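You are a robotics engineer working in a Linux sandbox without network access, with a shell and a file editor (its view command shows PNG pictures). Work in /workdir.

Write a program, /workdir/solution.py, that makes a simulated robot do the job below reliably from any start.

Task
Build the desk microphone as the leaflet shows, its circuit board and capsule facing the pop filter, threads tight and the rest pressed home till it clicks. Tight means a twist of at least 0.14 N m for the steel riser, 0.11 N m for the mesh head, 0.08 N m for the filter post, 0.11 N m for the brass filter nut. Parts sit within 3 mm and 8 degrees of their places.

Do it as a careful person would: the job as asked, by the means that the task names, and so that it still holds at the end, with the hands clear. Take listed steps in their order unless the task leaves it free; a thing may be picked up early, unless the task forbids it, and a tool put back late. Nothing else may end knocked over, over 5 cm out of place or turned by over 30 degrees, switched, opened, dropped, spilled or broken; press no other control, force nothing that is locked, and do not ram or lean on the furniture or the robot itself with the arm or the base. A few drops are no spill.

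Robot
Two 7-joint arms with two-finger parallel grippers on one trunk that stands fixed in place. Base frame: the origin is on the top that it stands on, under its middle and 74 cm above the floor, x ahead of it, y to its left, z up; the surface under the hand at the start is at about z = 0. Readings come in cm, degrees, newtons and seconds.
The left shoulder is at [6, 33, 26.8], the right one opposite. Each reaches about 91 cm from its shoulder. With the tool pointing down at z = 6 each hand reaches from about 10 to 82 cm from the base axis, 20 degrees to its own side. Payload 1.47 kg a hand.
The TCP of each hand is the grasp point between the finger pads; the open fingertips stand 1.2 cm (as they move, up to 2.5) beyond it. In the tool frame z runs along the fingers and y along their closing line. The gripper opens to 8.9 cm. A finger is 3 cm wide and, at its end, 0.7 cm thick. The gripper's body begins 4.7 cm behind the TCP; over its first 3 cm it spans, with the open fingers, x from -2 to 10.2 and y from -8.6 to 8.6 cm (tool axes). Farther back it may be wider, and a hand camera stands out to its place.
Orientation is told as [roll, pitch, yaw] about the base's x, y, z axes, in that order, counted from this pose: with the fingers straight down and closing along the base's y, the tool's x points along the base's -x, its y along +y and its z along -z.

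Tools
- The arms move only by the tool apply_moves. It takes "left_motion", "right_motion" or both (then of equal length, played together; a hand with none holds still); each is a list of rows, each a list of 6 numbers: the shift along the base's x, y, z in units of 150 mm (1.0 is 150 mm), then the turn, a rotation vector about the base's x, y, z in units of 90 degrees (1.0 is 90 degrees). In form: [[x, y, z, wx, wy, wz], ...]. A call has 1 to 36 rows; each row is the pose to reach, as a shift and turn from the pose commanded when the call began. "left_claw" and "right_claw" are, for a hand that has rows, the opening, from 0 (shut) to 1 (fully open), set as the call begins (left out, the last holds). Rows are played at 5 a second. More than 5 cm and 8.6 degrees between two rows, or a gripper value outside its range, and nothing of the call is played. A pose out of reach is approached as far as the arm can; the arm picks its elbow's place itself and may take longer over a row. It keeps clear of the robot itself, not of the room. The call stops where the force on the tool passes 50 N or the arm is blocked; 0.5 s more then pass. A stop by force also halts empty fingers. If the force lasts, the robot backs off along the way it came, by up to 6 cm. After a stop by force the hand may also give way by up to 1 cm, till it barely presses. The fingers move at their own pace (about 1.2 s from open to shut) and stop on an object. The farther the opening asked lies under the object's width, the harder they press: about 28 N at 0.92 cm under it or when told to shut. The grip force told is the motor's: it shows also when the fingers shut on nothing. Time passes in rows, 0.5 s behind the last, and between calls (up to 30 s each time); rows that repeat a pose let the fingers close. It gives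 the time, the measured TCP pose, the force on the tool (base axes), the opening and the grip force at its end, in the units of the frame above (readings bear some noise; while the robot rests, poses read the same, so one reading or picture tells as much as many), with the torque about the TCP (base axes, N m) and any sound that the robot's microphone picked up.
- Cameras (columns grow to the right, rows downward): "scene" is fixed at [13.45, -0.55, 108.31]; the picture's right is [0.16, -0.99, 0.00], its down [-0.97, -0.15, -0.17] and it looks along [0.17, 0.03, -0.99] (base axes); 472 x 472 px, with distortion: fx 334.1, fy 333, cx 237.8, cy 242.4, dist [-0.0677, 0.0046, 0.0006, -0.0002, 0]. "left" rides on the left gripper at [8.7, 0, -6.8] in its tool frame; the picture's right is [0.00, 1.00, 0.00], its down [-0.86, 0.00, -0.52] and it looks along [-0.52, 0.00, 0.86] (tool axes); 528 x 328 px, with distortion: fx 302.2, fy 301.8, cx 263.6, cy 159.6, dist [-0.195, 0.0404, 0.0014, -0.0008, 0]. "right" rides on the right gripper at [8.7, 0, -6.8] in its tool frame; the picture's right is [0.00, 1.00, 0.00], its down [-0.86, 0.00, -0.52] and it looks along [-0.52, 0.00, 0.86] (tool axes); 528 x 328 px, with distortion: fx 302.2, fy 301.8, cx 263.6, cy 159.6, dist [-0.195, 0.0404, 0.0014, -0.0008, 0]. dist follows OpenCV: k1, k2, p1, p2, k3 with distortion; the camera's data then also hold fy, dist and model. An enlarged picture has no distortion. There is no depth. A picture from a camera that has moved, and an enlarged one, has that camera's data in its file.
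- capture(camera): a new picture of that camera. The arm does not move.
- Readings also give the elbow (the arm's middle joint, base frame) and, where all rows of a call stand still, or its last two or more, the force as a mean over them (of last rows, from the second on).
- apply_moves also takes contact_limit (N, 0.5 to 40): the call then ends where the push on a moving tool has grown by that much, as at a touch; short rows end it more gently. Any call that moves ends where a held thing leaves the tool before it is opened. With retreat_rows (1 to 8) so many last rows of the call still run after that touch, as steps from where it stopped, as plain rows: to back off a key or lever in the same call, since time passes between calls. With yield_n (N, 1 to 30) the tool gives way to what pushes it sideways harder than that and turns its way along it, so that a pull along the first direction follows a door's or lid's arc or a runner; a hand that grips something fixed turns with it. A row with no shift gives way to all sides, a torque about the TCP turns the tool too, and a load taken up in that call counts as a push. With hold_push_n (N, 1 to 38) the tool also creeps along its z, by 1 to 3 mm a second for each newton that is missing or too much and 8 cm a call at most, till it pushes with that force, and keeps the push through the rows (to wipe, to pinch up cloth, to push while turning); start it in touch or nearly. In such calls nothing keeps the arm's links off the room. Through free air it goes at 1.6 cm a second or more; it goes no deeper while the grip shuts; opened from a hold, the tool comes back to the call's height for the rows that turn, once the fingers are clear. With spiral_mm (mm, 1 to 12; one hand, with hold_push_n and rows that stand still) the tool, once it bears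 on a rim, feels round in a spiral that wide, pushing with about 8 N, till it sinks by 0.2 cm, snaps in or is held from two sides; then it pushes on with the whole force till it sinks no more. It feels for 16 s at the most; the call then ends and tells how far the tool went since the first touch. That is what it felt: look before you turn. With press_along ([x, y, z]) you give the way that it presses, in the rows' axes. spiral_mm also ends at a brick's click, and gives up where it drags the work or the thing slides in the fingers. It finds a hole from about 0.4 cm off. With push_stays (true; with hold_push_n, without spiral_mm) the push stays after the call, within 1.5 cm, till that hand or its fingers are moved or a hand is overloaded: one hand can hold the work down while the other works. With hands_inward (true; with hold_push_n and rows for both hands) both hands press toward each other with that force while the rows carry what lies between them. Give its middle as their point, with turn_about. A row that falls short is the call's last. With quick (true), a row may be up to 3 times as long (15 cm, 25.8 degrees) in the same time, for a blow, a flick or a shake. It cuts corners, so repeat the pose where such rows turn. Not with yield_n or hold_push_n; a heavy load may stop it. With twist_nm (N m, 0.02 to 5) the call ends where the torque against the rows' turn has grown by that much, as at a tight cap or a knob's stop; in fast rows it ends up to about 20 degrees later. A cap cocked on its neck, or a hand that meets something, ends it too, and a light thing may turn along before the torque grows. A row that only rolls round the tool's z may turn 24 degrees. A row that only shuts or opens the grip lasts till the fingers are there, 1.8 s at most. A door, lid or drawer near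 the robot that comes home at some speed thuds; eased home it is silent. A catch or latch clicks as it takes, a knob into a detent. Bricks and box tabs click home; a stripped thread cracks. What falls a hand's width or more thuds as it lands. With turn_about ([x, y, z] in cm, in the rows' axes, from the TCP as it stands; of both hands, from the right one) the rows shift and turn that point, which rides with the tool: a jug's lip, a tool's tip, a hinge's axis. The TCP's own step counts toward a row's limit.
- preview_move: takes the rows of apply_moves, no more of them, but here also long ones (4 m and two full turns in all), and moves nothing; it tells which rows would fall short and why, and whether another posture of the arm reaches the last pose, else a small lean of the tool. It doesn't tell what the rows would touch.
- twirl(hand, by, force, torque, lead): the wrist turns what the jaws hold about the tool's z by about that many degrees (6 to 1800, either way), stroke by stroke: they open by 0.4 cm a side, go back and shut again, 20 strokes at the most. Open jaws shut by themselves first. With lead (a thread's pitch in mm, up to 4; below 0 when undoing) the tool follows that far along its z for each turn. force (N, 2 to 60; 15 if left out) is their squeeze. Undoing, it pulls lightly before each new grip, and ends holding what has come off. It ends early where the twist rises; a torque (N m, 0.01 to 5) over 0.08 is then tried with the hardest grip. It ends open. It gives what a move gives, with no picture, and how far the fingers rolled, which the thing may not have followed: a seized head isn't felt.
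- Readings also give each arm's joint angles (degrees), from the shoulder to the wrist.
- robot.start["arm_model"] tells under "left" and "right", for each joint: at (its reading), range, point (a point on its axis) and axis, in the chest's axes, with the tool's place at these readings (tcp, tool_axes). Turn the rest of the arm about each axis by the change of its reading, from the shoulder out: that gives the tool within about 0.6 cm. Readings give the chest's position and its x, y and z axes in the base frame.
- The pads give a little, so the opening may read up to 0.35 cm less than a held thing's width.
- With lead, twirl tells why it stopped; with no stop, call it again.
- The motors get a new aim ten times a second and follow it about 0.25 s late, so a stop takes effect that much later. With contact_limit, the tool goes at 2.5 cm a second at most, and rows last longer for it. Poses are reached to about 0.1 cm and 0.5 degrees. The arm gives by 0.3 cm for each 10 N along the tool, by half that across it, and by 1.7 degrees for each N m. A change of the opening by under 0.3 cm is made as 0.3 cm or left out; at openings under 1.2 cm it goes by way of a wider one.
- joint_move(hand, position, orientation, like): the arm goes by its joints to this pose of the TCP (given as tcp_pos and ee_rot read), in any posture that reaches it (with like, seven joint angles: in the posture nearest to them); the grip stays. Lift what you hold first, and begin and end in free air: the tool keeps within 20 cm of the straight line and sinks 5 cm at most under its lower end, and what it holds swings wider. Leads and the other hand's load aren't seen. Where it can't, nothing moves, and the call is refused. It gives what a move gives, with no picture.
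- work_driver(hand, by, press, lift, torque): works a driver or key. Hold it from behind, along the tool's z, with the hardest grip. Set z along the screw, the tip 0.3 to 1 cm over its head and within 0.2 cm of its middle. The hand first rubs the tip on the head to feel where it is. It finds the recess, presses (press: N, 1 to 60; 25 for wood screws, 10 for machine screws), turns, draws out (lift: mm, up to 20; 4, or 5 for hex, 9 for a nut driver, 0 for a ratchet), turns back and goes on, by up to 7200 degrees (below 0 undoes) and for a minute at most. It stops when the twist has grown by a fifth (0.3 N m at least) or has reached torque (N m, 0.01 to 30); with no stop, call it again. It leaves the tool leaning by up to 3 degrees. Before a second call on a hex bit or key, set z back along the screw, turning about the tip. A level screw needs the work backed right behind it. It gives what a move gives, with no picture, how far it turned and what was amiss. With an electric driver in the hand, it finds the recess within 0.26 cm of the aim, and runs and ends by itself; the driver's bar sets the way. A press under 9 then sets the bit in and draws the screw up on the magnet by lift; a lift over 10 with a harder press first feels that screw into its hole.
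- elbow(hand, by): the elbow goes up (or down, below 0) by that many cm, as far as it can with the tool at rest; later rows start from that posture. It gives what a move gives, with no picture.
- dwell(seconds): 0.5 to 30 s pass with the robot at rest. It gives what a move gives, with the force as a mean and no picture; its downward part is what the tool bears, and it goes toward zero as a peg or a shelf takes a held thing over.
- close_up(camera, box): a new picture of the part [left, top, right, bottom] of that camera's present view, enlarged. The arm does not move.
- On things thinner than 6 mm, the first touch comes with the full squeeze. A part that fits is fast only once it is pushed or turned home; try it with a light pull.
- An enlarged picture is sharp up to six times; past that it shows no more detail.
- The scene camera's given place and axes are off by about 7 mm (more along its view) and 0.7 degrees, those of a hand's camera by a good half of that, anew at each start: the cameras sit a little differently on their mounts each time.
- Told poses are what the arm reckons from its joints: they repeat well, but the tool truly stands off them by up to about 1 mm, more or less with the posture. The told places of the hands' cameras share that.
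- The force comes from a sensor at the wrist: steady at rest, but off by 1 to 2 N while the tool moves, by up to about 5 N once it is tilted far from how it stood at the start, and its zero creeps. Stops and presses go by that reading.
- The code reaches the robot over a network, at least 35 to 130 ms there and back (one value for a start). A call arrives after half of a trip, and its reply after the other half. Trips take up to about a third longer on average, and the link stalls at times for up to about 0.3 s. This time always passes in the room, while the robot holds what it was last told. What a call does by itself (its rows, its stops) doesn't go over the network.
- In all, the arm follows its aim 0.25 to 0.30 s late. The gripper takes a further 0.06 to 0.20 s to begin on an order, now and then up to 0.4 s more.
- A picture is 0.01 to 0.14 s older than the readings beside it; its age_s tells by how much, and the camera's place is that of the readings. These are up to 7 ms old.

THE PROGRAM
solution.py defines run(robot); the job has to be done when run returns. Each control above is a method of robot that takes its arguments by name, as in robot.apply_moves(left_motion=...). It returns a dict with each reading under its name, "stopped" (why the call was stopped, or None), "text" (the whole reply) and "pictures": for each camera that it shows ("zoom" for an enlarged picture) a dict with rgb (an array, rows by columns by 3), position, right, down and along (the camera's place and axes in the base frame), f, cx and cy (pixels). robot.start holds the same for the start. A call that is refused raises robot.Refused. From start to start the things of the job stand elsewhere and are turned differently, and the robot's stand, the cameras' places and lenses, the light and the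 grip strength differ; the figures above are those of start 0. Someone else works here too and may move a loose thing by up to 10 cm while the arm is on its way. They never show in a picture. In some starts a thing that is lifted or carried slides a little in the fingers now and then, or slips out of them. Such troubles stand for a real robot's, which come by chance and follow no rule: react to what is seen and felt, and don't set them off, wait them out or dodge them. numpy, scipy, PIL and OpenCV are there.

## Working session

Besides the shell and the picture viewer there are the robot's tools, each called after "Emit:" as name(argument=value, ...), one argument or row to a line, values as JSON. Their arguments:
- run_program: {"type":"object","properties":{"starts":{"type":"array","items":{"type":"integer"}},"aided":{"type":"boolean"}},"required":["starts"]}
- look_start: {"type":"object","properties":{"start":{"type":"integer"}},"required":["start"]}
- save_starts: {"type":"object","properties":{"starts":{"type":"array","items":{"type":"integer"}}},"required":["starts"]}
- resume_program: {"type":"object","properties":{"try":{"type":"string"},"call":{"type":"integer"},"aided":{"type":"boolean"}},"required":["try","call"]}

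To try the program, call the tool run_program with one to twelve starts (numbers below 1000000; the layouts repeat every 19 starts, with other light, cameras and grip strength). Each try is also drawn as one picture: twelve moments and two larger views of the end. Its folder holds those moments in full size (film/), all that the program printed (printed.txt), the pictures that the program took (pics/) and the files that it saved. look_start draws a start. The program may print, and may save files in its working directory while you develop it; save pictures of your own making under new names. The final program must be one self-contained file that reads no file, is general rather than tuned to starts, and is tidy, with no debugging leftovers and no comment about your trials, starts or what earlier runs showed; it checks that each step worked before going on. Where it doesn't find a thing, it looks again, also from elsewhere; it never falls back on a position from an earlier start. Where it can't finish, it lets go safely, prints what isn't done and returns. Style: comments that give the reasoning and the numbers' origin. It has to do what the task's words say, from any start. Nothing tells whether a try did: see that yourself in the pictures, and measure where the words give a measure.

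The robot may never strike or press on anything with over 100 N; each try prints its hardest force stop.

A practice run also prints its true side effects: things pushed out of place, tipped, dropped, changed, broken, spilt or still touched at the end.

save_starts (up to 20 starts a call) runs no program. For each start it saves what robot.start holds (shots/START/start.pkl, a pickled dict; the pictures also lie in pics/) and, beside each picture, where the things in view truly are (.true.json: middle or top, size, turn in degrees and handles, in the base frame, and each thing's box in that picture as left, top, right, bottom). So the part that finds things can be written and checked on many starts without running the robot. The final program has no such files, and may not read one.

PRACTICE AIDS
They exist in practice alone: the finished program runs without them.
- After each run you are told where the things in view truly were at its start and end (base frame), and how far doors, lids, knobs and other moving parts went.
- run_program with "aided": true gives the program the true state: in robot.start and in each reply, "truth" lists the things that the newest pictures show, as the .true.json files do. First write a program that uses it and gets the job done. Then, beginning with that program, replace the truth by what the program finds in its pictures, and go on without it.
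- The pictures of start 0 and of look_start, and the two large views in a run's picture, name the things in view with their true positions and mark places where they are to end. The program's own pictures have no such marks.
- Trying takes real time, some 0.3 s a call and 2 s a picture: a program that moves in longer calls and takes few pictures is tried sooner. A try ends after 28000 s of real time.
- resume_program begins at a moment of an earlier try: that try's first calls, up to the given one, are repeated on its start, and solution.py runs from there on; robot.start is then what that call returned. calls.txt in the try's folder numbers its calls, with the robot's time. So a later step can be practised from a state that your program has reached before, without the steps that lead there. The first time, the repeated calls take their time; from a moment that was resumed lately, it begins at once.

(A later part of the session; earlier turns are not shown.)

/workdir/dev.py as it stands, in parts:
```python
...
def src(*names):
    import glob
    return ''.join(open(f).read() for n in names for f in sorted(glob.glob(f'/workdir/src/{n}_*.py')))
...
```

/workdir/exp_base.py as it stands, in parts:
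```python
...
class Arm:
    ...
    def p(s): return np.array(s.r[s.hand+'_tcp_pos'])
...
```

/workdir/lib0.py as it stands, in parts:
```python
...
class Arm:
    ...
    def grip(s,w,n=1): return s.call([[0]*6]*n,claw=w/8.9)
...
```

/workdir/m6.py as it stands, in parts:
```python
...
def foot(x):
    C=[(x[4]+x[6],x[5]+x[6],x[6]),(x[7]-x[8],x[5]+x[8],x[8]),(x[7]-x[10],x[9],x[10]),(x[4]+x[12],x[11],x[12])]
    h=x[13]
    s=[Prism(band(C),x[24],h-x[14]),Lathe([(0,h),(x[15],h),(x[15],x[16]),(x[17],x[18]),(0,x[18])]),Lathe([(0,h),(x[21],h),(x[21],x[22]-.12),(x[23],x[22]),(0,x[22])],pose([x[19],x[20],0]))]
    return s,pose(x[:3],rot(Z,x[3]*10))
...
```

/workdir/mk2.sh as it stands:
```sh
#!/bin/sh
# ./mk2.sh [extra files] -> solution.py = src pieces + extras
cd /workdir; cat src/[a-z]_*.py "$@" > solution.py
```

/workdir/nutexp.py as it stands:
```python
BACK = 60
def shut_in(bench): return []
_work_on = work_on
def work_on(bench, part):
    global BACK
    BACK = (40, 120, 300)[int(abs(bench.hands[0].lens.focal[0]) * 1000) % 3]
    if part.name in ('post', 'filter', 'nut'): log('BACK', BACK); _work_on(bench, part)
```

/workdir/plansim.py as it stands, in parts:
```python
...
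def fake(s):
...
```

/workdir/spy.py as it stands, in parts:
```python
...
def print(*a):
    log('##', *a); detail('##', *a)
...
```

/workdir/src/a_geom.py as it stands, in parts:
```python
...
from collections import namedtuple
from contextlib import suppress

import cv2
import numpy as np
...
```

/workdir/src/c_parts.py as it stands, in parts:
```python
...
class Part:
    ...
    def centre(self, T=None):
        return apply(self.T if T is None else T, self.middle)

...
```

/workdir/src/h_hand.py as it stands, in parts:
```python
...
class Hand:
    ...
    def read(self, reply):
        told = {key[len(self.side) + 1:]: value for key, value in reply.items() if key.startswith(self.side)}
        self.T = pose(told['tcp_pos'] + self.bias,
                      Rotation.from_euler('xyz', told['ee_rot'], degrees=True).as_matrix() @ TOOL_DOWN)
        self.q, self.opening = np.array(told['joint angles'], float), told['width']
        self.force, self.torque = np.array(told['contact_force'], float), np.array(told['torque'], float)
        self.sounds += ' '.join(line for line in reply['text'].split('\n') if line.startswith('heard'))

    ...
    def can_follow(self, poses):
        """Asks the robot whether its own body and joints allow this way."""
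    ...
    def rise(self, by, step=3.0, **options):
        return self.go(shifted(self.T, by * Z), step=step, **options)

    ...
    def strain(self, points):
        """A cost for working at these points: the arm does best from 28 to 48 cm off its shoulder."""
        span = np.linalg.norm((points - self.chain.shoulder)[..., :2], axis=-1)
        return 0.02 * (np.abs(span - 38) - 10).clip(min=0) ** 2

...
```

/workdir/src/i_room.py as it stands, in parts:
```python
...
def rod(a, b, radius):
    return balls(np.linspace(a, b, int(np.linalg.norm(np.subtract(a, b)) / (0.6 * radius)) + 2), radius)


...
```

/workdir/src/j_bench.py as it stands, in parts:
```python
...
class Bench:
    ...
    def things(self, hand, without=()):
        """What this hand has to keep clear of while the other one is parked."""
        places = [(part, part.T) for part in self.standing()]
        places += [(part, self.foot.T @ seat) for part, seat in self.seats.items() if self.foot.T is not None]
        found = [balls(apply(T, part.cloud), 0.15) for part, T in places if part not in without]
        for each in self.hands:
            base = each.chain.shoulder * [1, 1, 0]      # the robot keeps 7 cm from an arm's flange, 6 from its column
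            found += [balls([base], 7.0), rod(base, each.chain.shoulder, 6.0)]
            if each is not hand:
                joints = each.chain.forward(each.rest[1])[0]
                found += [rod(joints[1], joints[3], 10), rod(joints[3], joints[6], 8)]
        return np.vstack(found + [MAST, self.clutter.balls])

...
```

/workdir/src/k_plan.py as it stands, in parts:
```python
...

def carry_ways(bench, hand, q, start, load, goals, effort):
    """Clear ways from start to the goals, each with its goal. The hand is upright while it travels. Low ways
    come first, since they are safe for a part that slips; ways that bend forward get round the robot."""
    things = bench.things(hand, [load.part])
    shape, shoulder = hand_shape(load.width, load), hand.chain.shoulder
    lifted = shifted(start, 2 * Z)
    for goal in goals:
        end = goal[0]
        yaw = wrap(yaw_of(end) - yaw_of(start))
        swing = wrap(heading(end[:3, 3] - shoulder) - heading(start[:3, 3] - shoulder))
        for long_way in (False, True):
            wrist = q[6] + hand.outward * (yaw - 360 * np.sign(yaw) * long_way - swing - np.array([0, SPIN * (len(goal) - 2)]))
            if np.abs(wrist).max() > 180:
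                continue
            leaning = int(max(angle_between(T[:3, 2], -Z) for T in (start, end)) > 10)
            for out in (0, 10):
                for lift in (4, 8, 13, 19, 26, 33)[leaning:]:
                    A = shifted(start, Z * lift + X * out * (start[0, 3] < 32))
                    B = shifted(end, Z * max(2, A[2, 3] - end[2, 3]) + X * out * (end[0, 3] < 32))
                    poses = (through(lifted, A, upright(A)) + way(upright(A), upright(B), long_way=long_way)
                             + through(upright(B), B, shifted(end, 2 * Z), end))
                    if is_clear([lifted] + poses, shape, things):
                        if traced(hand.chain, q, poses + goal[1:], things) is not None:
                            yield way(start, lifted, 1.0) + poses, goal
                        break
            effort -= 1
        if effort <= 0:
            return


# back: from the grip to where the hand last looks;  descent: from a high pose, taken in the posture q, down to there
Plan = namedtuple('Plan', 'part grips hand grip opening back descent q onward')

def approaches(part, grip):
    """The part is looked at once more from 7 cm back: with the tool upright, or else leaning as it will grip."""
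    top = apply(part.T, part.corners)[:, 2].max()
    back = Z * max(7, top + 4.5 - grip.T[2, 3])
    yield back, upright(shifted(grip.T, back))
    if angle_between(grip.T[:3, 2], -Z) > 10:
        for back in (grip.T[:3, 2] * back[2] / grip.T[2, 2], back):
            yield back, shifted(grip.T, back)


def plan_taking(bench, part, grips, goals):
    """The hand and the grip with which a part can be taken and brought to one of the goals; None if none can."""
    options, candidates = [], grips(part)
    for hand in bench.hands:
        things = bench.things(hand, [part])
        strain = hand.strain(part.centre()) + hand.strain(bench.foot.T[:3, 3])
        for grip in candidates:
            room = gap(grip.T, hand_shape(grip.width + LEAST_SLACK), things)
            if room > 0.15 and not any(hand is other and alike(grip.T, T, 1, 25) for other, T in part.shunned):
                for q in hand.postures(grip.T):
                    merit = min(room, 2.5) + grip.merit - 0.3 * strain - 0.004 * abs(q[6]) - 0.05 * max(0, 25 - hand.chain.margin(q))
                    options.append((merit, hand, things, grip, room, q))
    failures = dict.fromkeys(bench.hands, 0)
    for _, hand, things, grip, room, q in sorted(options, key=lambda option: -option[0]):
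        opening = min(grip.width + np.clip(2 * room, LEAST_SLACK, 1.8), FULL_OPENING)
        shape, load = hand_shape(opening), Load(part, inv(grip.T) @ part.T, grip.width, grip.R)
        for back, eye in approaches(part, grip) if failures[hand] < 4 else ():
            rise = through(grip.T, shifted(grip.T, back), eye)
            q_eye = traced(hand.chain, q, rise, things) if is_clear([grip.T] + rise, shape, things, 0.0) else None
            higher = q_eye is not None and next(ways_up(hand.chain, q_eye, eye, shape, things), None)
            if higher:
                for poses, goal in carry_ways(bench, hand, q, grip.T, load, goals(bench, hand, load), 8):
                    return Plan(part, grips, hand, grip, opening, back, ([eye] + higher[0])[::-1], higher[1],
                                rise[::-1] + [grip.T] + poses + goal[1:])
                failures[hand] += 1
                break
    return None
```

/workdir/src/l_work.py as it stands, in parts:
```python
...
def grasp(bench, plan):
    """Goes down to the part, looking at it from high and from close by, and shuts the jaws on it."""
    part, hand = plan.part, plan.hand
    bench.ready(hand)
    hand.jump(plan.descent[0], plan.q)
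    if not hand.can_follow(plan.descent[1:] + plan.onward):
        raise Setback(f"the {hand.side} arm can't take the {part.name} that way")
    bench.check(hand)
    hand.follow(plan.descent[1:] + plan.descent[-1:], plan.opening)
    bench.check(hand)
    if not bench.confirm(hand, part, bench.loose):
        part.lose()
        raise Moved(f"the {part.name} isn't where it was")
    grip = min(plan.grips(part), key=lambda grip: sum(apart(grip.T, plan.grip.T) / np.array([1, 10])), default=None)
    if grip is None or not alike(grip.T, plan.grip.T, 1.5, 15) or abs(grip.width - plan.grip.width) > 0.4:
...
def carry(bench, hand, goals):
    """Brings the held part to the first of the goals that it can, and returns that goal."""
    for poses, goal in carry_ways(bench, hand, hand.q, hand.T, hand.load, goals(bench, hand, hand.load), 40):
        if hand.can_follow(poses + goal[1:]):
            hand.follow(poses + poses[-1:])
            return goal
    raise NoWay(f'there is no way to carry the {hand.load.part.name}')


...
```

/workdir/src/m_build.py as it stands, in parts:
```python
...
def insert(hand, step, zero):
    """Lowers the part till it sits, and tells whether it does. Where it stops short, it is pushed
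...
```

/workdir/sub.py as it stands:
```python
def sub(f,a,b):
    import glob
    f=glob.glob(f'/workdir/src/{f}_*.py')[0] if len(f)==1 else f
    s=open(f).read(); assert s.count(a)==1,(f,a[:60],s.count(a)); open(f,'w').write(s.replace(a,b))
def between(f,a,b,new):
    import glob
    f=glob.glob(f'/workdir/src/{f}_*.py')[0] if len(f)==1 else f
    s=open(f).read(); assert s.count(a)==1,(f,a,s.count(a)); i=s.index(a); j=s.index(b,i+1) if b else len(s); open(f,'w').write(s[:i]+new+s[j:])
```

```bash
cd /workdir && python3 - <<'E'
from sub import *
sub('j',"rod(joints[1], joints[3], 10)","rod(joints[1], joints[3], 8)")
sub('a',"from contextlib import suppress\n","from contextlib import suppress\nfrom itertools import chain as chained\n")
between('k',"# back: from the grip","\n\ndef approaches","""# back: from the grip to where the hand last looks;  descent: from a high pose, taken in the posture q, down to there;
# approach: from there to the grip;  onward: the ways in which the part can then be carried, as carry_ways gives them
Plan = namedtuple('Plan', 'part grips hand grip opening back descent q approach onward')
""")
sub('k',"""        strain = hand.strain(part.centre()) + hand.strain(bench.foot.T[:3, 3])
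""","""        burden = (0.3 * (hand.strain(part.centre()) + hand.strain(bench.foot.T[:3, 3]))
                  + 1.5 * sum(hand is other for other, _ in part.shunned))
""")
sub('k',"grip.merit - 0.3 * strain - 0.004","grip.merit - burden - 0.004")
between('k',"                for poses, goal in carry_ways(bench, hand, q, grip.T","                failures[hand] += 1","""                if any(carry_ways(bench, hand, q, grip.T, load, goals(bench, hand, load), 8)):
                    return Plan(part, grips, hand, grip, opening, back, ([eye] + higher[0])[::-1], higher[1],
                                rise[::-1] + [grip.T], carry_ways(bench, hand, q, grip.T, load, goals(bench, hand, load)))
""")
sub('k',"def carry_ways(bench, hand, q, start, load, goals, effort):","def carry_ways(bench, hand, q, start, load, goals, effort=40):")
sub('l',"goals(bench, hand, hand.load), 40):","goals(bench, hand, hand.load)):")
sub('a',"from itertools import chain as chained\n","")
sub('l',"""    if not hand.can_follow(plan.descent[1:] + plan.onward):
""","""    there = plan.descent[1:] + plan.approach
    if not (hand.can_follow(there) and any(hand.can_follow(there + poses + goal[1:]) for poses, goal in plan.onward)):
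""")
E
cat spy.py nutexp.py > /tmp/spy2.py; ./mk2.sh /tmp/spy2.py; OMP_NUM_THREADS=1 timeout 500 python3 plansim.py 9 2>&1 | tail -5
cat > /tmp/t.py <<'E'
from plansim import *
exec(src(*'lmn'))
for s in (9,3,4,10,11,15,17,18):
    b=fake(s); t=time.time(); print(s,[p.name for p in shut_in(b)],round(time.time()-t),len(b.foot.solids),len(b.loose))
E
OMP_NUM_THREADS=1 timeout 500 python3 -c "import sys; sys.path.insert(0,'.'); exec(open('/tmp/t.py').read())"
```

```text
9 ris:Tr ris:Bl[150] mou:Br fra:Sl fra:Tl fra:Br boa:Bl sle:Bl dec:Sl dec:Bl cap:Tr cap:Bl rin:Sl(5s) rin:Bl hea:Tr hea:Bl[150] pos:Br[150] fil:Sr fil:Bl nut:Bl[60] 12s
9 ['frame', 'deck', 'ring'] 4 3 12
3 [] 1 3 12
4 [] 1 3 12
10 [] 2 3 12
11 [] 1 3 12
15 [] 1 3 12
17 ['board'] 1 3 12
18 ['head'] 3 3 12
```

Emit:
run_program(
  starts=[1,2,3,5,8,12,13,14,15,16,17,18],
  aided=true,
)

```text
start 1: the program ran to its end; ended at 613 s after 374 calls; force stops 0; side effects: none; picture: runs/034_start1/film.png
truly, at the start (base frame, cm): cast microphone foot middle [42.6, 23.4, 1.4], turned 80.0 degrees; circuit board middle [40.4, 47.5, 2.0], turned 36.0 degrees; blue body sleeve middle [26.0, 57.3, 2.5], turned -3.0 degrees; red trim ring middle [53.2, 6.7, 0.3], turned -71.0 degrees; pop filter middle [43.4, 9.1, 3.9], turned 101.0 degrees; steel riser middle [48.3, 51.7, 1.1], turned 106.0 degrees; shock mount middle [30.0, 39.7, 1.3], turned -138.0 degrees; microphone frame middle [30.7, 4.3, 2.0], turned 83.0 degrees; copper capsule deck middle [27.4, 26.4, 1.4], turned 99.0 degrees; gold capsule middle [20.3, -5.8, 0.7], turned -163.0 degrees; mesh head middle [46.2, -14.7, 2.1], turned 142.0 degrees; filter post middle [36.9, -0.2, 7.2], turned -83.0 degrees; leaflet middle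 [67.8, 33.6, 13.3], turned -88.0 degrees
truly, at the end (base frame, cm): cast microphone foot middle [42.5, 23.4, 1.4], turned 81.0 degrees; circuit board middle [40.4, 47.5, 2.0], turned 36.0 degrees; blue body sleeve middle [26.0, 57.3, 2.5], turned -3.0 degrees; red trim ring middle [53.2, 6.7, 0.3], turned -71.0 degrees; pop filter middle [43.3, 27.2, 5.5], turned 152.0 degrees; steel riser middle [48.3, 51.7, 1.1], turned 106.0 degrees; shock mount middle [30.0, 39.7, 1.3], turned -138.0 degrees; microphone frame middle [30.7, 4.3, 2.0], turned 83.0 degrees; copper capsule deck middle [27.4, 26.4, 1.4], turned 99.0 degrees; gold capsule middle [20.3, -5.8, 0.7], turned -163.0 degrees; mesh head middle [46.2, -14.7, 2.1], turned 142.0 degrees; filter post middle [38.8, 29.9, 8.8], turned -2.0 degrees; brass filter nut middle [38.8, 29.9, 15.6], turned 179.0 degrees
truly, parts that move: solder station heat knob turns from 0 (shut) to 270 (open) degrees: 0 at the start, 0 to 0 on the way, 0 at the end

start 2: the program ran to its end; ended at 762 s after 407 calls; force stops 0; side effects: none; picture: runs/034_start2/film.png
truly, at the start (base frame, cm): cast microphone foot middle [19.1, -13.2, 1.4], turned 15.0 degrees; circuit board middle [28.6, 7.8, 2.0], turned -63.0 degrees; blue body sleeve middle [33.1, 20.6, 2.5], turned 120.0 degrees; red trim ring middle [38.9, -48.4, 0.3], turned -51.0 degrees; pop filter middle [39.3, -0.6, 3.9], turned -100.0 degrees; shock mount middle [31.4, 30.9, 1.3], turned 39.0 degrees; microphone frame middle [43.4, -11.9, 2.0], turned -126.0 degrees; copper capsule deck middle [52.6, -7.0, 1.4], turned -47.0 degrees; gold capsule middle [22.7, -31.8, 0.7], turned 10.0 degrees; mesh head middle [34.4,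 -23.4, 2.1], turned -49.0 degrees; filter post middle [45.3, -20.3, 7.2], turned -53.0 degrees; brass filter nut middle [33.0, -13.7, 0.7], turned -132.0 degrees; solder station heat knob middle [58.0, -54.1, 2.8], turned to 0.0 degrees (shut 0.0, open 270.0); solder station middle [65.2, -60.2, 6.8], turned -100.0 degrees; leaflet middle [60.5, 20.1, 13.3], turned -86.0 degrees
truly, at the end (base frame, cm): cast microphone foot middle [19.4, -12.3, 1.4], turned 13.0 degrees; blue body sleeve middle [33.1, 20.6, 2.5], turned 120.0 degrees; red trim ring middle [38.9, -48.4, 0.3], turned -51.0 degrees; pop filter middle [24.1, -10.3, 17.7], turned 2.0 degrees; steel riser middle [20.8, 4.4, 1.1], turned -44.0 degrees; shock mount middle [31.4, 30.9, 1.3], turned 39.0 degrees; microphone frame middle [43.4, -11.9, 2.0], turned -126.0 degrees; copper capsule deck middle [52.6, -7.0, 1.4], turned -47.0 degrees; gold capsule middle [22.7, -31.8, 0.7], turned 10.0 degrees; mesh head middle [34.4, -23.4, 2.1], turned -49.0 degrees; filter post middle [24.1, -6.5, 8.8], turned -55.0 degrees; brass filter nut middle [24.1, -6.5, 15.6], turned -70.0 degrees
truly, parts that move: solder station heat knob turns from 0 (shut) to 270 (open) degrees: 0 at the start, 0 to 0 on the way, 0 at the end

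start 3: the program ran to its end; ended at 984 s after 484 calls; force stops 0; side effects: none; picture: runs/034_start3/film.png
truly, at the start (base frame, cm): cast microphone foot middle [36.4, 3.0, 1.4], turned 11.0 degrees; circuit board middle [46.6, 22.0, 2.0], turned 3.0 degrees; blue body sleeve middle [40.7, 40.5, 2.5], turned 154.0 degrees; red trim ring middle [8.7, -5.5, 0.3], turned 137.0 degrees; pop filter middle [38.7, -19.4, 3.9], turned 115.0 degrees; steel riser middle [18.8, 11.3, 1.1], turned 11.0 degrees; shock mount middle [34.9, 29.5, 1.3], turned -44.0 degrees; microphone frame middle [20.8, -2.8, 2.0], turned 64.0 degrees; copper capsule deck middle [53.5, -4.2, 1.4], turned 50.0 degrees; gold capsule middle [39.6, -27.6, 0.7], turned 169.0 degrees; mesh head middle [61.8, -4.2, 2.1], turned 28.0 degrees; filter post middle [45.3, -9.3, 7.2], turned -94.0 degrees; brass filter nut middle [29.3, -10.9, 0.7], turned -114.0 degrees; leaflet middle [63.3, 29.1, 13.3], turned -96.0 degrees
truly, at the end (base frame, cm): cast microphone foot middle [36.4, 3.1, 1.4], turned 12.0 degrees; circuit board middle [46.6, 22.0, 2.0], turned 3.0 degrees; blue body sleeve middle [40.7, 40.5, 2.5], turned 154.0 degrees; pop filter middle [42.5, 4.2, 6.6], turned 16.0 degrees; steel riser middle [18.8, 11.3, 1.1], turned 11.0 degrees; shock mount middle [34.9, 29.5, 1.3], turned -44.0 degrees; microphone frame middle [20.8, -2.8, 2.0], turned 64.0 degrees; copper capsule deck middle [53.5, -4.2, 1.4], turned 50.0 degrees; gold capsule middle [39.6, -27.6, 0.7], turned 169.0 degrees; mesh head middle [61.8, -4.2, 2.1], turned 28.0 degrees; filter post middle [41.2, 8.8, 8.8], turned -97.0 degrees; brass filter nut middle [41.2, 8.8, 15.6], turned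 -103.0 degrees
truly, parts that move: solder station heat knob turns from 0 (shut) to 270 (open) degrees: 0 at the start, 0 to 0 on the way, 0 at the end

start 5: the program ran to its end; ended at 620 s after 374 calls; force stops 0; side effects: none; picture: runs/034_start5/film.png
truly, at the start (base frame, cm): cast microphone foot middle [34.8, -1.1, 1.4], turned -88.0 degrees; circuit board middle [34.1, 21.0, 2.0], turned -62.0 degrees; blue body sleeve middle [21.2, 2.8, 2.5], turned 126.0 degrees; red trim ring middle [47.8, -2.2, 0.3], turned 153.0 degrees; pop filter middle [55.9, -16.3, 3.9], turned 141.0 degrees; steel riser middle [28.8, -14.8, 1.1], turned 154.0 degrees; shock mount middle [33.8, 31.0, 1.3], turned 74.0 degrees; microphone frame middle [44.3, -14.8, 2.0], turned 107.0 degrees; copper capsule deck middle [29.1, -36.4, 1.4], turned 9.0 degrees; gold capsule middle [42.5, -28.5, 0.7], turned -38.0 degrees; mesh head middle [56.2, -28.4, 2.1], turned -153.0 degrees; filter post middle [47.8, -22.1, 7.2], turned -103.0 degrees; brass filter nut middle [30.2, -24.7, 0.7], turned 72.0 degrees; leaflet middle [65.2, 18.3, 13.3], turned -96.0 degrees
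truly, at the end (base frame, cm): cast microphone foot middle [34.8, -1.2, 1.4], turned -87.0 degrees; circuit board middle [34.1, 21.0, 2.0], turned -62.0 degrees; blue body sleeve middle [21.2, 2.8, 2.5], turned 126.0 degrees; red trim ring middle [47.8, -2.2, 0.3], turned 153.0 degrees; pop filter middle [35.8, -7.0, 17.7], turned -89.0 degrees; steel riser middle [28.8, -14.8, 1.1], turned 154.0 degrees; shock mount middle [33.8, 31.0, 1.3], turned 74.0 degrees; microphone frame middle [44.3, -14.8, 2.0], turned 107.0 degrees; copper capsule deck middle [29.1, -36.4, 1.4], turned 9.0 degrees; gold capsule middle [42.5, -28.5, 0.7], turned -49.0 degrees; mesh head middle [56.2, -28.4, 2.1], turned -153.0 degrees; filter post middle [39.7, -6.8, 8.8], turned -91.0 degrees; brass filter nut middle [39.7, -6.8, 15.6], turned -116.0 degrees
truly, parts that move: solder station heat knob turns from 0 (shut) to 270 (open) degrees: 0 at the start, 0 to 0 on the way, 0 at the end

start 8: the program ran to its end; ended at 813 s after 431 calls; force stops 0; side effects: none; picture: runs/034_start8/film.png
truly, at the start (base frame, cm): cast microphone foot middle [36.5, 10.7, 1.4], turned -107.0 degrees; circuit board middle [50.3, 44.7, 2.0], turned 59.0 degrees; blue body sleeve middle [35.1, 25.7, 2.5], turned -94.0 degrees; red trim ring middle [25.1, 26.5, 0.3], turned 70.0 degrees; pop filter middle [61.4, -11.4, 3.9], turned -34.0 degrees; steel riser middle [45.2, 37.8, 1.1], turned 2.0 degrees; shock mount middle [49.3, 53.7, 1.3], turned 77.0 degrees; microphone frame middle [43.3, 29.1, 2.0], turned 177.0 degrees; copper capsule deck middle [49.8, 4.5, 1.4], turned -177.0 degrees; gold capsule middle [53.7, -19.7, 0.7], turned 62.0 degrees; mesh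 head middle [34.8, -2.7, 2.1], turned -2.0 degrees; filter post middle [51.2, -1.6, 7.2], turned -67.0 degrees; brass filter nut middle [24.3, 6.1, 0.7], turned 103.0 degrees; leaflet middle [67.3, 30.7, 13.3], turned -88.0 degrees
truly, at the end (base frame, cm): cast microphone foot middle [36.5, 10.6, 1.4], turned -107.0 degrees; circuit board middle [50.3, 44.7, 2.0], turned 59.0 degrees; blue body sleeve middle [35.1, 25.7, 2.5], turned -94.0 degrees; red trim ring middle [25.1, 26.5, 0.3], turned 70.0 degrees; pop filter middle [33.2, -3.1, 0.8], turned 21.0 degrees; steel riser middle [45.2, 37.8, 1.1], turned 2.0 degrees; shock mount middle [49.3, 53.7, 1.3], turned 77.0 degrees; microphone frame middle [43.3, 29.1, 2.0], turned 177.0 degrees; copper capsule deck middle [49.8, 4.5, 1.4], turned -177.0 degrees; gold capsule middle [53.7, -19.7, 0.7], turned 62.0 degrees; mesh head middle [34.4, -10.2, 2.1], turned 87.0 degrees; filter post middle [39.2, 3.6, 8.8], turned -84.0 degrees; brass filter nut middle [39.2, 3.6, 15.6], turned -53.0 degrees
truly, parts that move: solder station heat knob turns from 0 (shut) to 270 (open) degrees: 0 at the start, 0 to 0 on the way, 0 at the end

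start 12: the program ran to its end; ended at 669 s after 426 calls; force stops 0; side effects: none; picture: runs/034_start12/film.png
truly, at the start (base frame, cm): cast microphone foot middle [33.4, -4.0, 1.4], turned -94.0 degrees; circuit board middle [47.3, -1.0, 2.0], turned 101.0 degrees; blue body sleeve middle [37.5, 15.1, 2.5], turned 9.0 degrees; red trim ring middle [38.5, -28.8, 0.3], turned -75.0 degrees; pop filter middle [56.8, -33.9, 3.9], turned 60.0 degrees; steel riser middle [26.4, -22.5, 1.1], turned 39.0 degrees; shock mount middle [55.0, -6.3, 1.3], turned -9.0 degrees; microphone frame middle [48.5, 8.2, 2.0], turned 72.0 degrees; copper capsule deck middle [20.9, -7.4, 1.4], turned 159.0 degrees; gold capsule middle [37.5, -19.9, 0.7], turned 51.0 degrees; mesh head middle [44.1, -9.0, 2.1], turned -92.0 degrees; filter post middle [49.2, -16.4, 7.2], turned -94.0 degrees; brass filter nut middle [40.0, -51.8, 0.7], turned -52.0 degrees; solder station heat knob middle [63.0, -54.1, 2.8], turned to 0.0 degrees (shut 0.0, open 270.0); leaflet middle [67.1, 19.9, 13.3], turned -89.0 degrees; solder station middle [70.2, -60.2, 6.8], turned -100.0 degrees
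truly, at the end (base frame, cm): cast microphone foot middle [33.5, -4.2, 1.4], turned -96.0 degrees; circuit board middle [47.3, -1.0, 2.0], turned 101.0 degrees; blue body sleeve middle [37.5, 15.1, 2.5], turned 9.0 degrees; red trim ring middle [38.5, -28.8, 0.3], turned -75.0 degrees; pop filter middle [33.7, -10.1, 17.7], turned -97.0 degrees; steel riser middle [26.4, -22.5, 1.1], turned 39.0 degrees; shock mount middle [55.0, -6.3, 1.3], turned -9.0 degrees; microphone frame middle [48.5, 8.2, 2.0], turned 72.0 degrees; copper capsule deck middle [20.9, -7.4, 1.4], turned 159.0 degrees; gold capsule middle [37.5, -19.9, 0.7], turned 51.0 degrees; mesh head middle [44.1, -9.0, 2.1], turned -92.0 degrees; filter post middle [37.5, -10.5, 8.8], turned -99.0 degrees; brass filter nut middle [37.5, -10.5, 15.6], turned 47.0 degrees
truly, parts that move: solder station heat knob turns from 0 (shut) to 270 (open) degrees: 0 at the start, 0 to 0 on the way, 0 at the end

start 13: the program ran to its end; ended at 593 s after 364 calls; force stops 0; side effects: none; picture: runs/034_start13/film.png
truly, at the start (base frame, cm): cast microphone foot middle [41.1, 6.7, 1.4], turned -17.0 degrees; circuit board middle [21.4, -1.5, 2.0], turned 165.0 degrees; blue body sleeve middle [23.6, 43.0, 2.5], turned 6.0 degrees; red trim ring middle [16.7, -21.7, 0.3], turned 23.0 degrees; pop filter middle [28.6, -27.4, 3.9], turned 30.0 degrees; steel riser middle [43.7, 24.4, 1.1], turned 159.0 degrees; shock mount middle [41.1, 35.1, 1.3], turned 51.0 degrees; microphone frame middle [30.6, 29.9, 2.0], turned 30.0 degrees; copper capsule deck middle [24.6, 16.8, 1.4], turned 67.0 degrees; gold capsule middle [29.9, -8.6, 0.7], turned 122.0 degrees; mesh head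 middle [49.1, -20.5, 2.1], turned -112.0 degrees; filter post middle [53.6, -9.7, 7.2], turned -110.0 degrees; brass filter nut middle [21.2, 4.1, 0.7], turned -83.0 degrees; leaflet middle [66.7, 25.8, 13.3], turned -90.0 degrees
truly, at the end (base frame, cm): cast microphone foot middle [41.2, 6.6, 1.4], turned -17.0 degrees; circuit board middle [21.4, -1.5, 2.0], turned 165.0 degrees; blue body sleeve middle [23.6, 43.0, 2.5], turned 6.0 degrees; red trim ring middle [16.7, -21.7, 0.3], turned 23.0 degrees; pop filter middle [47.0, 5.6, 17.7], turned -18.0 degrees; steel riser middle [43.7, 24.4, 1.1], turned 159.0 degrees; shock mount middle [41.1, 35.1, 1.3], turned 51.0 degrees; microphone frame middle [30.6, 29.9, 2.0], turned 30.0 degrees; copper capsule deck middle [24.6, 16.8, 1.4], turned 67.0 degrees; gold capsule middle [29.9, -8.6, 0.7], turned 122.0 degrees; mesh head middle [49.1, -20.5, 2.1], turned -112.0 degrees; filter post middle [48.2, 9.3, 8.8], turned -117.0 degrees; brass filter nut middle [48.2, 9.3, 15.6], turned -82.0 degrees
truly, parts that move: solder station heat knob turns from 0 (shut) to 270 (open) degrees: 0 at the start, 0 to 0 on the way, 0 at the end

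start 14: the program ran to its end; ended at 611 s after 365 calls; force stops 0; side effects: none; picture: runs/034_start14/film.png
truly, at the start (base frame, cm): cast microphone foot middle [41.9, -0.4, 1.4], turned 175.0 degrees; circuit board middle [42.0, 10.5, 2.0], turned 28.0 degrees; blue body sleeve middle [22.9, 10.7, 2.5], turned -112.0 degrees; red trim ring middle [22.5, -34.4, 0.3], turned 178.0 degrees; pop filter middle [38.7, -20.0, 3.9], turned -164.0 degrees; steel riser middle [18.0, -2.3, 1.1], turned 83.0 degrees; shock mount middle [25.9, 41.7, 1.3], turned -147.0 degrees; microphone frame middle [45.1, 17.7, 2.0], turned -129.0 degrees; copper capsule deck middle [22.2, -12.5, 1.4], turned 18.0 degrees; gold capsule middle [49.1, -15.3, 0.7], turned -66.0 degrees; mesh head middle [27.0, -24.4, 2.1], turned -93.0 degrees; filter post middle [55.8, -2.0, 7.2], turned -113.0 degrees; brass filter nut middle [56.7, -27.7, 0.7], turned 164.0 degrees; leaflet middle [63.5, 25.3, 13.3], turned -88.0 degrees; solder station heat knob middle [63.0, -44.1, 2.8], turned to 0.0 degrees (shut 0.0, open 270.0)
truly, at the end (base frame, cm): cast microphone foot middle [41.8, -0.5, 1.4], turned 175.0 degrees; circuit board middle [42.0, 10.5, 2.0], turned 28.0 degrees; blue body sleeve middle [22.9, 10.7, 2.5], turned -112.0 degrees; red trim ring middle [22.5, -34.4, 0.3], turned 178.0 degrees; pop filter middle [36.2, -0.6, 17.7], turned 170.0 degrees; steel riser middle [18.0, -2.3, 1.1], turned 83.0 degrees; shock mount middle [25.9, 41.7, 1.3], turned -147.0 degrees; microphone frame middle [45.1, 17.7, 2.0], turned -129.0 degrees; copper capsule deck middle [22.2, -12.5, 1.4], turned 18.0 degrees; gold capsule middle [49.1, -15.3, 0.7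], turned -66.0 degrees; mesh head middle [27.0, -24.4, 2.1], turned -93.0 degrees; filter post middle [35.6, -4.6, 8.8], turned 62.0 degrees; brass filter nut middle [35.6, -4.6, 15.6], turned 62.0 degrees
truly, parts that move: solder station heat knob turns from 0 (shut) to 270 (open) degrees: 0 at the start, 0 to 0 on the way, 0 at the end

start 15: the program ran to its end; ended at 735 s after 459 calls; force stops 0; side effects: none; picture: runs/034_start15/film.png
truly, at the start (base frame, cm): cast microphone foot middle [39.4, 1.2, 1.4], turned -156.0 degrees; circuit board middle [36.6, 35.2, 2.0], turned 179.0 degrees; blue body sleeve middle [38.4, 51.7, 2.5], turned 53.0 degrees; red trim ring middle [18.2, 10.4, 0.3], turned 125.0 degrees; pop filter middle [22.9, -29.6, 3.9], turned -12.0 degrees; steel riser middle [27.2, 19.5, 1.1], turned -7.0 degrees; shock mount middle [15.0, 22.1, 1.3], turned 118.0 degrees; microphone frame middle [40.9, 25.4, 2.0], turned 94.0 degrees; copper capsule deck middle [24.5, -16.5, 1.4], turned -60.0 degrees; gold capsule middle [46.6, -23.0, 0.7], turned -83.0 degrees; mesh head middle [14.8, -23.9, 2.1], turned 37.0 degrees; filter post middle [52.3, -12.8, 7.2], turned -57.0 degrees; brass filter nut middle [26.5, -9.5, 0.7], turned 81.0 degrees; leaflet middle [64.0, 17.4, 13.3], turned -93.0 degrees
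truly, at the end (base frame, cm): cast microphone foot middle [39.5, 1.1, 1.4], turned -156.0 degrees; circuit board middle [36.6, 35.2, 2.0], turned 179.0 degrees; blue body sleeve middle [38.4, 51.7, 2.5], turned 53.0 degrees; red trim ring middle [18.2, 10.4, 0.3], turned 125.0 degrees; pop filter middle [34.7, -1.8, 17.7], turned -161.0 degrees; steel riser middle [27.2, 19.5, 1.1], turned -7.0 degrees; shock mount middle [15.0, 22.1, 1.3], turned 118.0 degrees; microphone frame middle [40.9, 25.4, 2.0], turned 94.0 degrees; copper capsule deck middle [24.5, -16.5, 1.4], turned -60.0 degrees; gold capsule middle [46.7, -23.0, 0.7], turned -72.0 degrees; mesh head middle [14.8, -23.9, 2.1], turned 37.0 degrees; filter post middle [36.0, -5.5, 8.8], turned 149.0 degrees; brass filter nut middle [36.0, -5.5, 15.6], turned 63.0 degrees
truly, parts that move: solder station heat knob turns from 0 (shut) to 270 (open) degrees: 0 at the start, 0 to 0 on the way, 0 at the end

start 16: the program ran to its end; ended at 646 s after 395 calls; force stops 0; side effects: none; picture: runs/034_start16/film.png
truly, at the start (base frame, cm): cast microphone foot middle [31.4, -3.7, 1.4], turned -138.0 degrees; circuit board middle [23.9, 18.7, 2.0], turned 77.0 degrees; blue body sleeve middle [35.2, 20.5, 2.5], turned 84.0 degrees; red trim ring middle [25.2, -28.6, 0.3], turned -110.0 degrees; pop filter middle [48.7, -16.8, 3.9], turned 104.0 degrees; steel riser middle [48.4, 2.2, 1.1], turned -149.0 degrees; shock mount middle [41.6, 28.8, 1.3], turned -58.0 degrees; microphone frame middle [21.8, 33.6, 2.0], turned -26.0 degrees; copper capsule deck middle [33.0, -26.8, 1.4], turned 74.0 degrees; gold capsule middle [43.8, -26.1, 0.7], turned 94.0 degrees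; mesh head middle [64.3, -8.8, 2.1], turned 75.0 degrees; filter post middle [55.1, -6.8, 7.2], turned -83.0 degrees; brass filter nut middle [28.9, -20.1, 0.7], turned -36.0 degrees; leaflet middle [67.9, 25.9, 13.3], turned -90.0 degrees; solder station heat knob middle [63.0, -44.1, 2.8], turned to 0.0 degrees (shut 0.0, open 270.0); solder station middle [70.2, -50.2, 6.8], turned -100.0 degrees
truly, at the end (base frame, cm): cast microphone foot middle [31.4, -3.9, 1.4], turned -139.0 degrees; circuit board middle [23.9, 18.7, 2.0], turned 77.0 degrees; blue body sleeve middle [35.2, 20.5, 2.5], turned 84.0 degrees; red trim ring middle [25.2, -28.6, 0.3], turned -110.0 degrees; pop filter middle [27.6, -8.0, 17.7], turned -146.0 degrees; steel riser middle [48.4, 2.2, 1.1], turned -149.0 degrees; shock mount middle [41.6, 28.8, 1.3], turned -58.0 degrees; microphone frame middle [21.8, 33.6, 2.0], turned -26.0 degrees; copper capsule deck middle [33.0, -26.8, 1.4], turned 74.0 degrees; gold capsule middle [43.8, -26.1, 0.7], turned 94.0 degrees; mesh head middle [64.3, -8.8, 2.1], turned 75.0 degrees; filter post middle [29.9, -11.3, 8.8], turned -107.0 degrees; brass filter nut middle [29.9, -11.3, 15.6], turned -31.0 degrees
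truly, parts that move: solder station heat knob turns from 0 (shut) to 270 (open) degrees: 0 at the start, 0 to 0 on the way, 0 at the end

start 17: the program ran to its end; ended at 718 s after 392 calls; force stops 0; side effects: none; picture: runs/034_start17/film.png
truly, at the start (base frame, cm): cast microphone foot middle [24.4, 9.2, 1.4], turned 3.0 degrees; circuit board middle [17.0, 24.1, 2.0], turned 0.0 degrees; blue body sleeve middle [9.2, 7.4, 2.5], turned -33.0 degrees; red trim ring middle [38.3, 6.3, 0.3], turned -65.0 degrees; pop filter middle [48.2, -23.1, 3.9], turned 130.0 degrees; steel riser middle [41.8, -0.1, 1.1], turned 174.0 degrees; shock mount middle [49.5, 33.2, 1.3], turned 142.0 degrees; microphone frame middle [38.1, 18.9, 2.0], turned -28.0 degrees; copper capsule deck middle [23.1, -2.7, 1.4], turned -21.0 degrees; gold capsule middle [31.3, -4.5, 0.7], turned 44.0 degrees; mesh head middle [8.9, -8.0, 2.1], turned -77.0 degrees; filter post middle [48.1, -6.3, 7.2], turned -122.0 degrees; brass filter nut middle [49.0, -40.5, 0.7], turned 136.0 degrees; leaflet middle [67.0, 16.5, 13.3], turned -93.0 degrees
truly, at the end (base frame, cm): cast microphone foot middle [24.4, 9.2, 1.4], turned 3.0 degrees; circuit board middle [17.0, 24.1, 2.0], turned 0.0 degrees; blue body sleeve middle [9.2, 7.4, 2.5], turned -33.0 degrees; red trim ring middle [38.3, 6.3, 0.3], turned -65.0 degrees; pop filter middle [29.6, 9.3, 6.6], turned -16.0 degrees; steel riser middle [41.8, -0.1, 1.1], turned 174.0 degrees; shock mount middle [49.5, 33.2, 1.3], turned 142.0 degrees; microphone frame middle [38.1, 18.9, 2.0], turned -28.0 degrees; copper capsule deck middle [23.1, -2.7, 1.4], turned -21.0 degrees; gold capsule middle [31.3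, -4.5, 0.7], turned 44.0 degrees; mesh head middle [8.9, -8.0, 2.1], turned -77.0 degrees; filter post middle [30.1, 14.1, 8.8], turned -121.0 degrees; brass filter nut middle [30.1, 14.1, 15.6], turned -92.0 degrees
truly, parts that move: solder station heat knob turns from 0 (shut) to 270 (open) degrees: 0 at the start, 0 to 0 on the way, 0 at the end

start 18: the program ran to its end; ended at 929 s after 542 calls; force stops 0; side effects: none; picture: runs/034_start18/film.png
truly, at the start (base frame, cm): cast microphone foot middle [20.5, -1.2, 1.4], turned -5.0 degrees; circuit board middle [34.2, 28.0, 2.0], turned 169.0 degrees; blue body sleeve middle [34.7, 11.7, 2.5], turned 63.0 degrees; red trim ring middle [19.9, -32.9, 0.3], turned 170.0 degrees; steel riser middle [14.6, 15.1, 1.1], turned -159.0 degrees; shock mount middle [34.9, 36.6, 1.3], turned 161.0 degrees; microphone frame middle [34.4, -5.8, 2.0], turned -56.0 degrees; copper capsule deck middle [43.2, -13.6, 1.4], turned -110.0 degrees; gold capsule middle [36.5, 4.6, 0.7], turned -103.0 degrees; mesh head middle [10.1, -19.6, 2.1], turned -12.0 degrees; filter post middle [26.6, -24.3, 7.2], turned -86.0 degrees; brass filter nut middle [24.6, -14.5, 0.7], turned -4.0 degrees; leaflet middle [58.5, 14.9, 13.3], turned -90.0 degrees
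truly, at the end (base frame, cm): cast microphone foot middle [20.5, -1.2, 1.4], turned -5.0 degrees; circuit board middle [34.2, 28.0, 2.0], turned 169.0 degrees; blue body sleeve middle [34.7, 11.7, 2.5], turned 63.0 degrees; red trim ring middle [19.9, -32.9, 0.3], turned 170.0 degrees; pop filter middle [26.5, -0.9, 17.7], turned -6.0 degrees; steel riser middle [14.6, 15.1, 1.1], turned -159.0 degrees; shock mount middle [34.9, 36.6, 1.3], turned 161.0 degrees; microphone frame middle [34.4, -5.8, 2.0], turned -56.0 degrees; copper capsule deck middle [43.2, -13.6, 1.4], turned -110.0 degrees; gold capsule middle [36.5, 4.6, 0.7], turned -103.0 degrees; mesh head middle [10.1, -19.6, 2.1], turned -12.0 degrees; filter post middle [26.8, 2.9, 8.8], turned -61.0 degrees; brass filter nut middle [26.8, 2.9, 15.6], turned -22.0 degrees
truly, parts that move: solder station heat knob turns from 0 (shut) to 270 (open) degrees: 0 at the start, 0 to 0 on the way, 0 at the end
```

```bash
cd /workdir && for s in 1 3 8 17; do echo "== $s"; sed -n '/TAKE filter/,/TAKE nut/p' runs/034_start$s/log.txt | grep -v -E "confirm|identify" | cut -c1-150 | tail -11; done; sed -n '/aim a.*/,$p' runs/034_start1/detail.txt | grep -E "^\[(1[4-9][0-9]) " | grep -E "aim|insert|let_go|build_in|seat|carry|withdraw" | cut -c1-200
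```

```text
== 1
[138 231s]    MOVES post [38.8, 30.0, 8.8] -> [37.3, 29.9, 8.8] tilt 11 build_in/insert
[138 231s]    inserted False in 1 calls; z -1.09 [-1.69 -0.06  0.12] tilt 0.2/44
[139 234s]    MOVES foot [42.2, 23.4, 2.1] -> [42.6, 23.4, 1.4] tilt 0 build_in
[139 234s]    MOVES post [37.3, 29.9, 8.8] -> [39.0, 30.0, 8.8] tilt 0 build_in
[140 234s]    foot 0.65 [ 0.03 -0.18  0.2 ] tilt 0.3/0 yaw -1.2
[141 234s]    held 0.22 [-1.65 -0.06  0.08] tilt 7.8/52 -> [-1.67 -0.1   0.94] tilt 12.6/52
[142 234s]    target 0.08 [-0.66  0.02  0.36]
[148 250s]    inserted True in 4 calls; z -0.50 [-1.68 -0.08  1.24] tilt 6.2/50
[151 254s]    BUILT filter [-0.53  2.   11.76] tilt 0.3/0 yaw -71.2
[151 254s] BACK 120
[151 254s] TAKE nut left next_grips at [ 23.  -17.3   3. ] yaw -250 lean 0 w 2.00/3.80
== 3
[196 405s]    held 0.45 [ 0.21 -0.06  0.04] tilt 0.2/1 yaw -0.4 -> [ 0.03 -0.08  0.14] tilt 3.0/1 yaw -0.4
[197 405s]    target 0.43 [0.37 0.01 0.35]
[223 535s]    inserted False in 24 calls; z 1.04 [-1.17 -0.12  0.81] tilt 0.4/17 yaw -0.2
[225 537s]    foot 0.48 [ 0.1  -0.06  0.21] tilt 0.4/0 yaw -2.4
[226 537s]    held 0.24 [-1.03 -0.13  0.8 ] tilt 2.9/20 -> [-1.15 -0.03  1.15] tilt 14.0/20
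[227 537s]    target 0.02 [ 0.1  -0.06  0.35]
[245 620s]    inserted True in 16 calls; z -0.28 [-1.88  0.02  2.11] tilt 3.7/27
[247 622s]    HEARD heard: thud build_in/let_go
[248 624s]    BUILT filter [-0.5   0.66 10.68] tilt 0.4/90
[248 624s] BACK 120
[248 624s] TAKE nut left next_grips at [ 29.1 -10.6   3. ] yaw -240 lean 0 w 2.00/3.80
== 8
[129 215s]    target 0.46 [ 0.23 -0.09  0.34]
[155 345s]    inserted False in 24 calls; z 0.56 [-1.1  -0.17  0.89] tilt 0.8/20
[157 347s]    foot 0.46 [-0.1  -0.14  0.22] tilt 0.2/0 yaw -0.5
[158 347s]    held 0.21 [-1.05 -0.2   0.79] tilt 0.6/20 -> [-0.71 -0.12  0.7 ] tilt 1.0/20
[159 347s]    target 0.05 [-0.36 -0.29  0.34]
[173 417s]    inserted True in 12 calls; z 0.16 [-1.05  0.02  1.13] tilt 0.6/28
[175 420s]    MOVES head [34.8, -2.7, 2.1] -> [34.7, -5.3, 2.1] tilt 90 build_in/let_go
[176 421s]    MOVES head [34.7, -5.3, 2.1] -> [34.4, -10.2, 2.1] tilt 90 build_in/let_go
[176 421s]    BUILT filter [ 2.07  8.12 16.45] tilt 0.2/97
[176 421s] BACK 120
[176 421s] TAKE nut right next_grips at [24.5  6.   3. ] yaw -140 lean 0 w 2.00/3.80
== 17
[129 208s]    held 0.55 [ 0.09  0.14 -0.56] tilt 0.4/1 yaw 0.3 -> [-0.14  0.11  0.31] tilt 1.5/1 yaw 0.3
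[130 208s]    target 0.28 [0.29 0.17 0.35]
[156 338s]    inserted False in 24 calls; z 0.42 [-1.11  0.11  1.01] tilt 0.1/17 yaw -0.1
[158 340s]    foot 0.74 [0.12 0.1  0.21] tilt 0.4/0 yaw -0.4
[159 340s]    held 0.24 [-1.1   0.15  1.04] tilt 1.2/18 yaw 0.1 -> [-1.03  0.14  2.2 ] tilt 6.3/18 yaw 0.2
[160 340s]    target -0.00 [0.07 0.3  0.36]
[165 351s]    inserted True in 3 calls; z -0.17 [-1.02  0.17  2.2 ] tilt 0.5/12 yaw 0.3
[167 353s]    HEARD heard: thud build_in/let_go
[168 355s]    BUILT filter [ 0.75  1.09 10.67] tilt 0.4/90
[168 355s] BACK 120
[168 355s] TAKE nut right next_grips at [ 49.4 -40.5   3. ] yaw -180 lean 0 w 2.00/3.80
[143 237s] aim a l 4 {} [43.21 30.09 24.16] [  0.  -12.6   1.6] F [0.  0.1 0. ] tz 0.0 w 0.61 | [41.1, 30.0, 20.9] 92.0 39 
[144 238s] build_in d l 0 {'seconds': 0.6} [43.23 30.09 24.17] [  0.  -12.6   1.6] F [ 0.1  0.3 -0.1] tz -0.01 w 0.61 | [41.1, 30.0, 20.9] 92.0 39 
[145 241s] insert a l 23 {'contact_limit': 3} [43.36 30.09 22.55] [  0.  -12.6   1.6] F [1.  0.1 0.4] tz 0.01 w 0.61 | [41.2, 30.1, 19.3] 92.0 39 stopped in row 14 (left hand): the force on the tool c
[146 243s] insert a l 6 {'hold_push_n': 5} [43.43 30.09 22.46] [  0.  -12.9   1.6] F [2.3 0.1 4.7] tz 0.01 w 0.61 | [41.3, 30.1, 19.2] 92.0 39 
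[147 249s] insert a l 6 {'hold_push_n': 8, 'spiral_mm': 3} [45.27 30.16 20.42] [ 0.1 -6.5  1.5] F [1.1 0.3 0.2] tz -0.01 w 0.61 | [42.8, 30.1, 17.7] 92.0 50 stopped in row 6 (left hand): it sank and b
[148 250s] insert a l 3 {} [45.27 30.16 20.43] [ 0.1 -6.5  1.5] F [0.6 0.2 0.2] tz 0.0 w 0.61 | [42.8, 30.1, 17.7] 92.0 50 
[149 251s] build_in a l 3 {} [45.29 30.16 20.53] [ 0.  -6.5  1.5] F [ 0.2  0.1 -0.2] tz 0.0 w 0.61 | [42.8, 30.1, 17.8] 92.0 50 
[150 253s] let_go a l 1 {'left_claw': 0.18} [45.29 30.16 20.54] [ 0.  -6.5  1.5] F [0.2 0.1 0.1] tz 0.0 w 1.6 | [43.4, 27.2, 5.5] 151.0 0 
[151 254s] let_go a l 4 {} [45.29 30.19 24.5 ] [ 0.  -6.5  1.5] F [0.2 0.2 0.1] tz -0.01 w 1.6 | [43.4, 27.2, 5.5] 151.0 0 
[153 256s] withdraw a l 5 {} [45.29 30.17 35.93] [ 0.2 -0.1  1.5] F [0.2 0.  0. ] tz -0.01 w 1.6 | [23.2, -17.3, 0.7] 99.0 0  pf [(-2.0, 0), (151.0, 0)]
[167 280s] carry a l 29 {} [38.95 29.94 21.41] [   0.5    0.2 -159.8] F [ 0.2  0.  -0.1] tz -0.01 w 2.0 | [39.0, 30.0, 19.1] 171.0 0  pf [(-2.0, 0), (151.0, 0)]
[171 282s] aim a l 4 {} [38.57 29.81 19.4 ] [   0.2    1.1 -158.7] F [ 0.1  0.2 -0.1] tz 0.0 w 2.0 | [38.7, 29.9, 17.1] 172.0 1  pf [(-2.0, 0), (151.0, 0)]
[172 283s] build_in d l 0 {'seconds': 0.6} [38.58 29.81 19.4 ] [   0.2    1.1 -158.7] F [0.2 0.1 0.1] tz 0.0 w 2.0 | [38.7, 29.9, 17.1] 172.0 1  pf [(-2.0, 0), (151.0, 0)]
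[173 286s] insert a l 11 {'contact_limit': 3} [38.68 29.85 18.65] [   0.2    1.1 -158.7] F [ 1.6  0.4 -0.9] tz 0.0 w 1.95 | [38.9, 30.0, 16.4] 178.0 2 stopped in row 7 (left hand): the force on the to
[174 287s] insert a l 6 {'hold_push_n': 5} [38.68 29.84 18.37] [   0.1    1.2 -158.7] F [0.5 2.4 5.7] tz 0.02 w 1.95 | [38.8, 29.9, 16.1] 178.0 0  pf [(-2.0, 0), (152.0, 0)]
[175 288s] insert a l 3 {} [38.7  29.85 18.37] [   0.1    1.1 -158.7] F [-0.5  1.   4.5] tz 0.02 w 1.95 | [38.9, 29.9, 16.1] 178.0 0  pf [(-2.0, 0), (152.0, 0)]
[176 290s] build_in a l 3 {} [38.67 29.88 18.37] [   0.3    1.2 -158.8] F [ 2.3 -1.4  0.1] tz 0.01 w 1.95 | [38.8, 30.0, 16.1] 178.0 0  pf [(-2.0, 0), (152.0, 0)]
```

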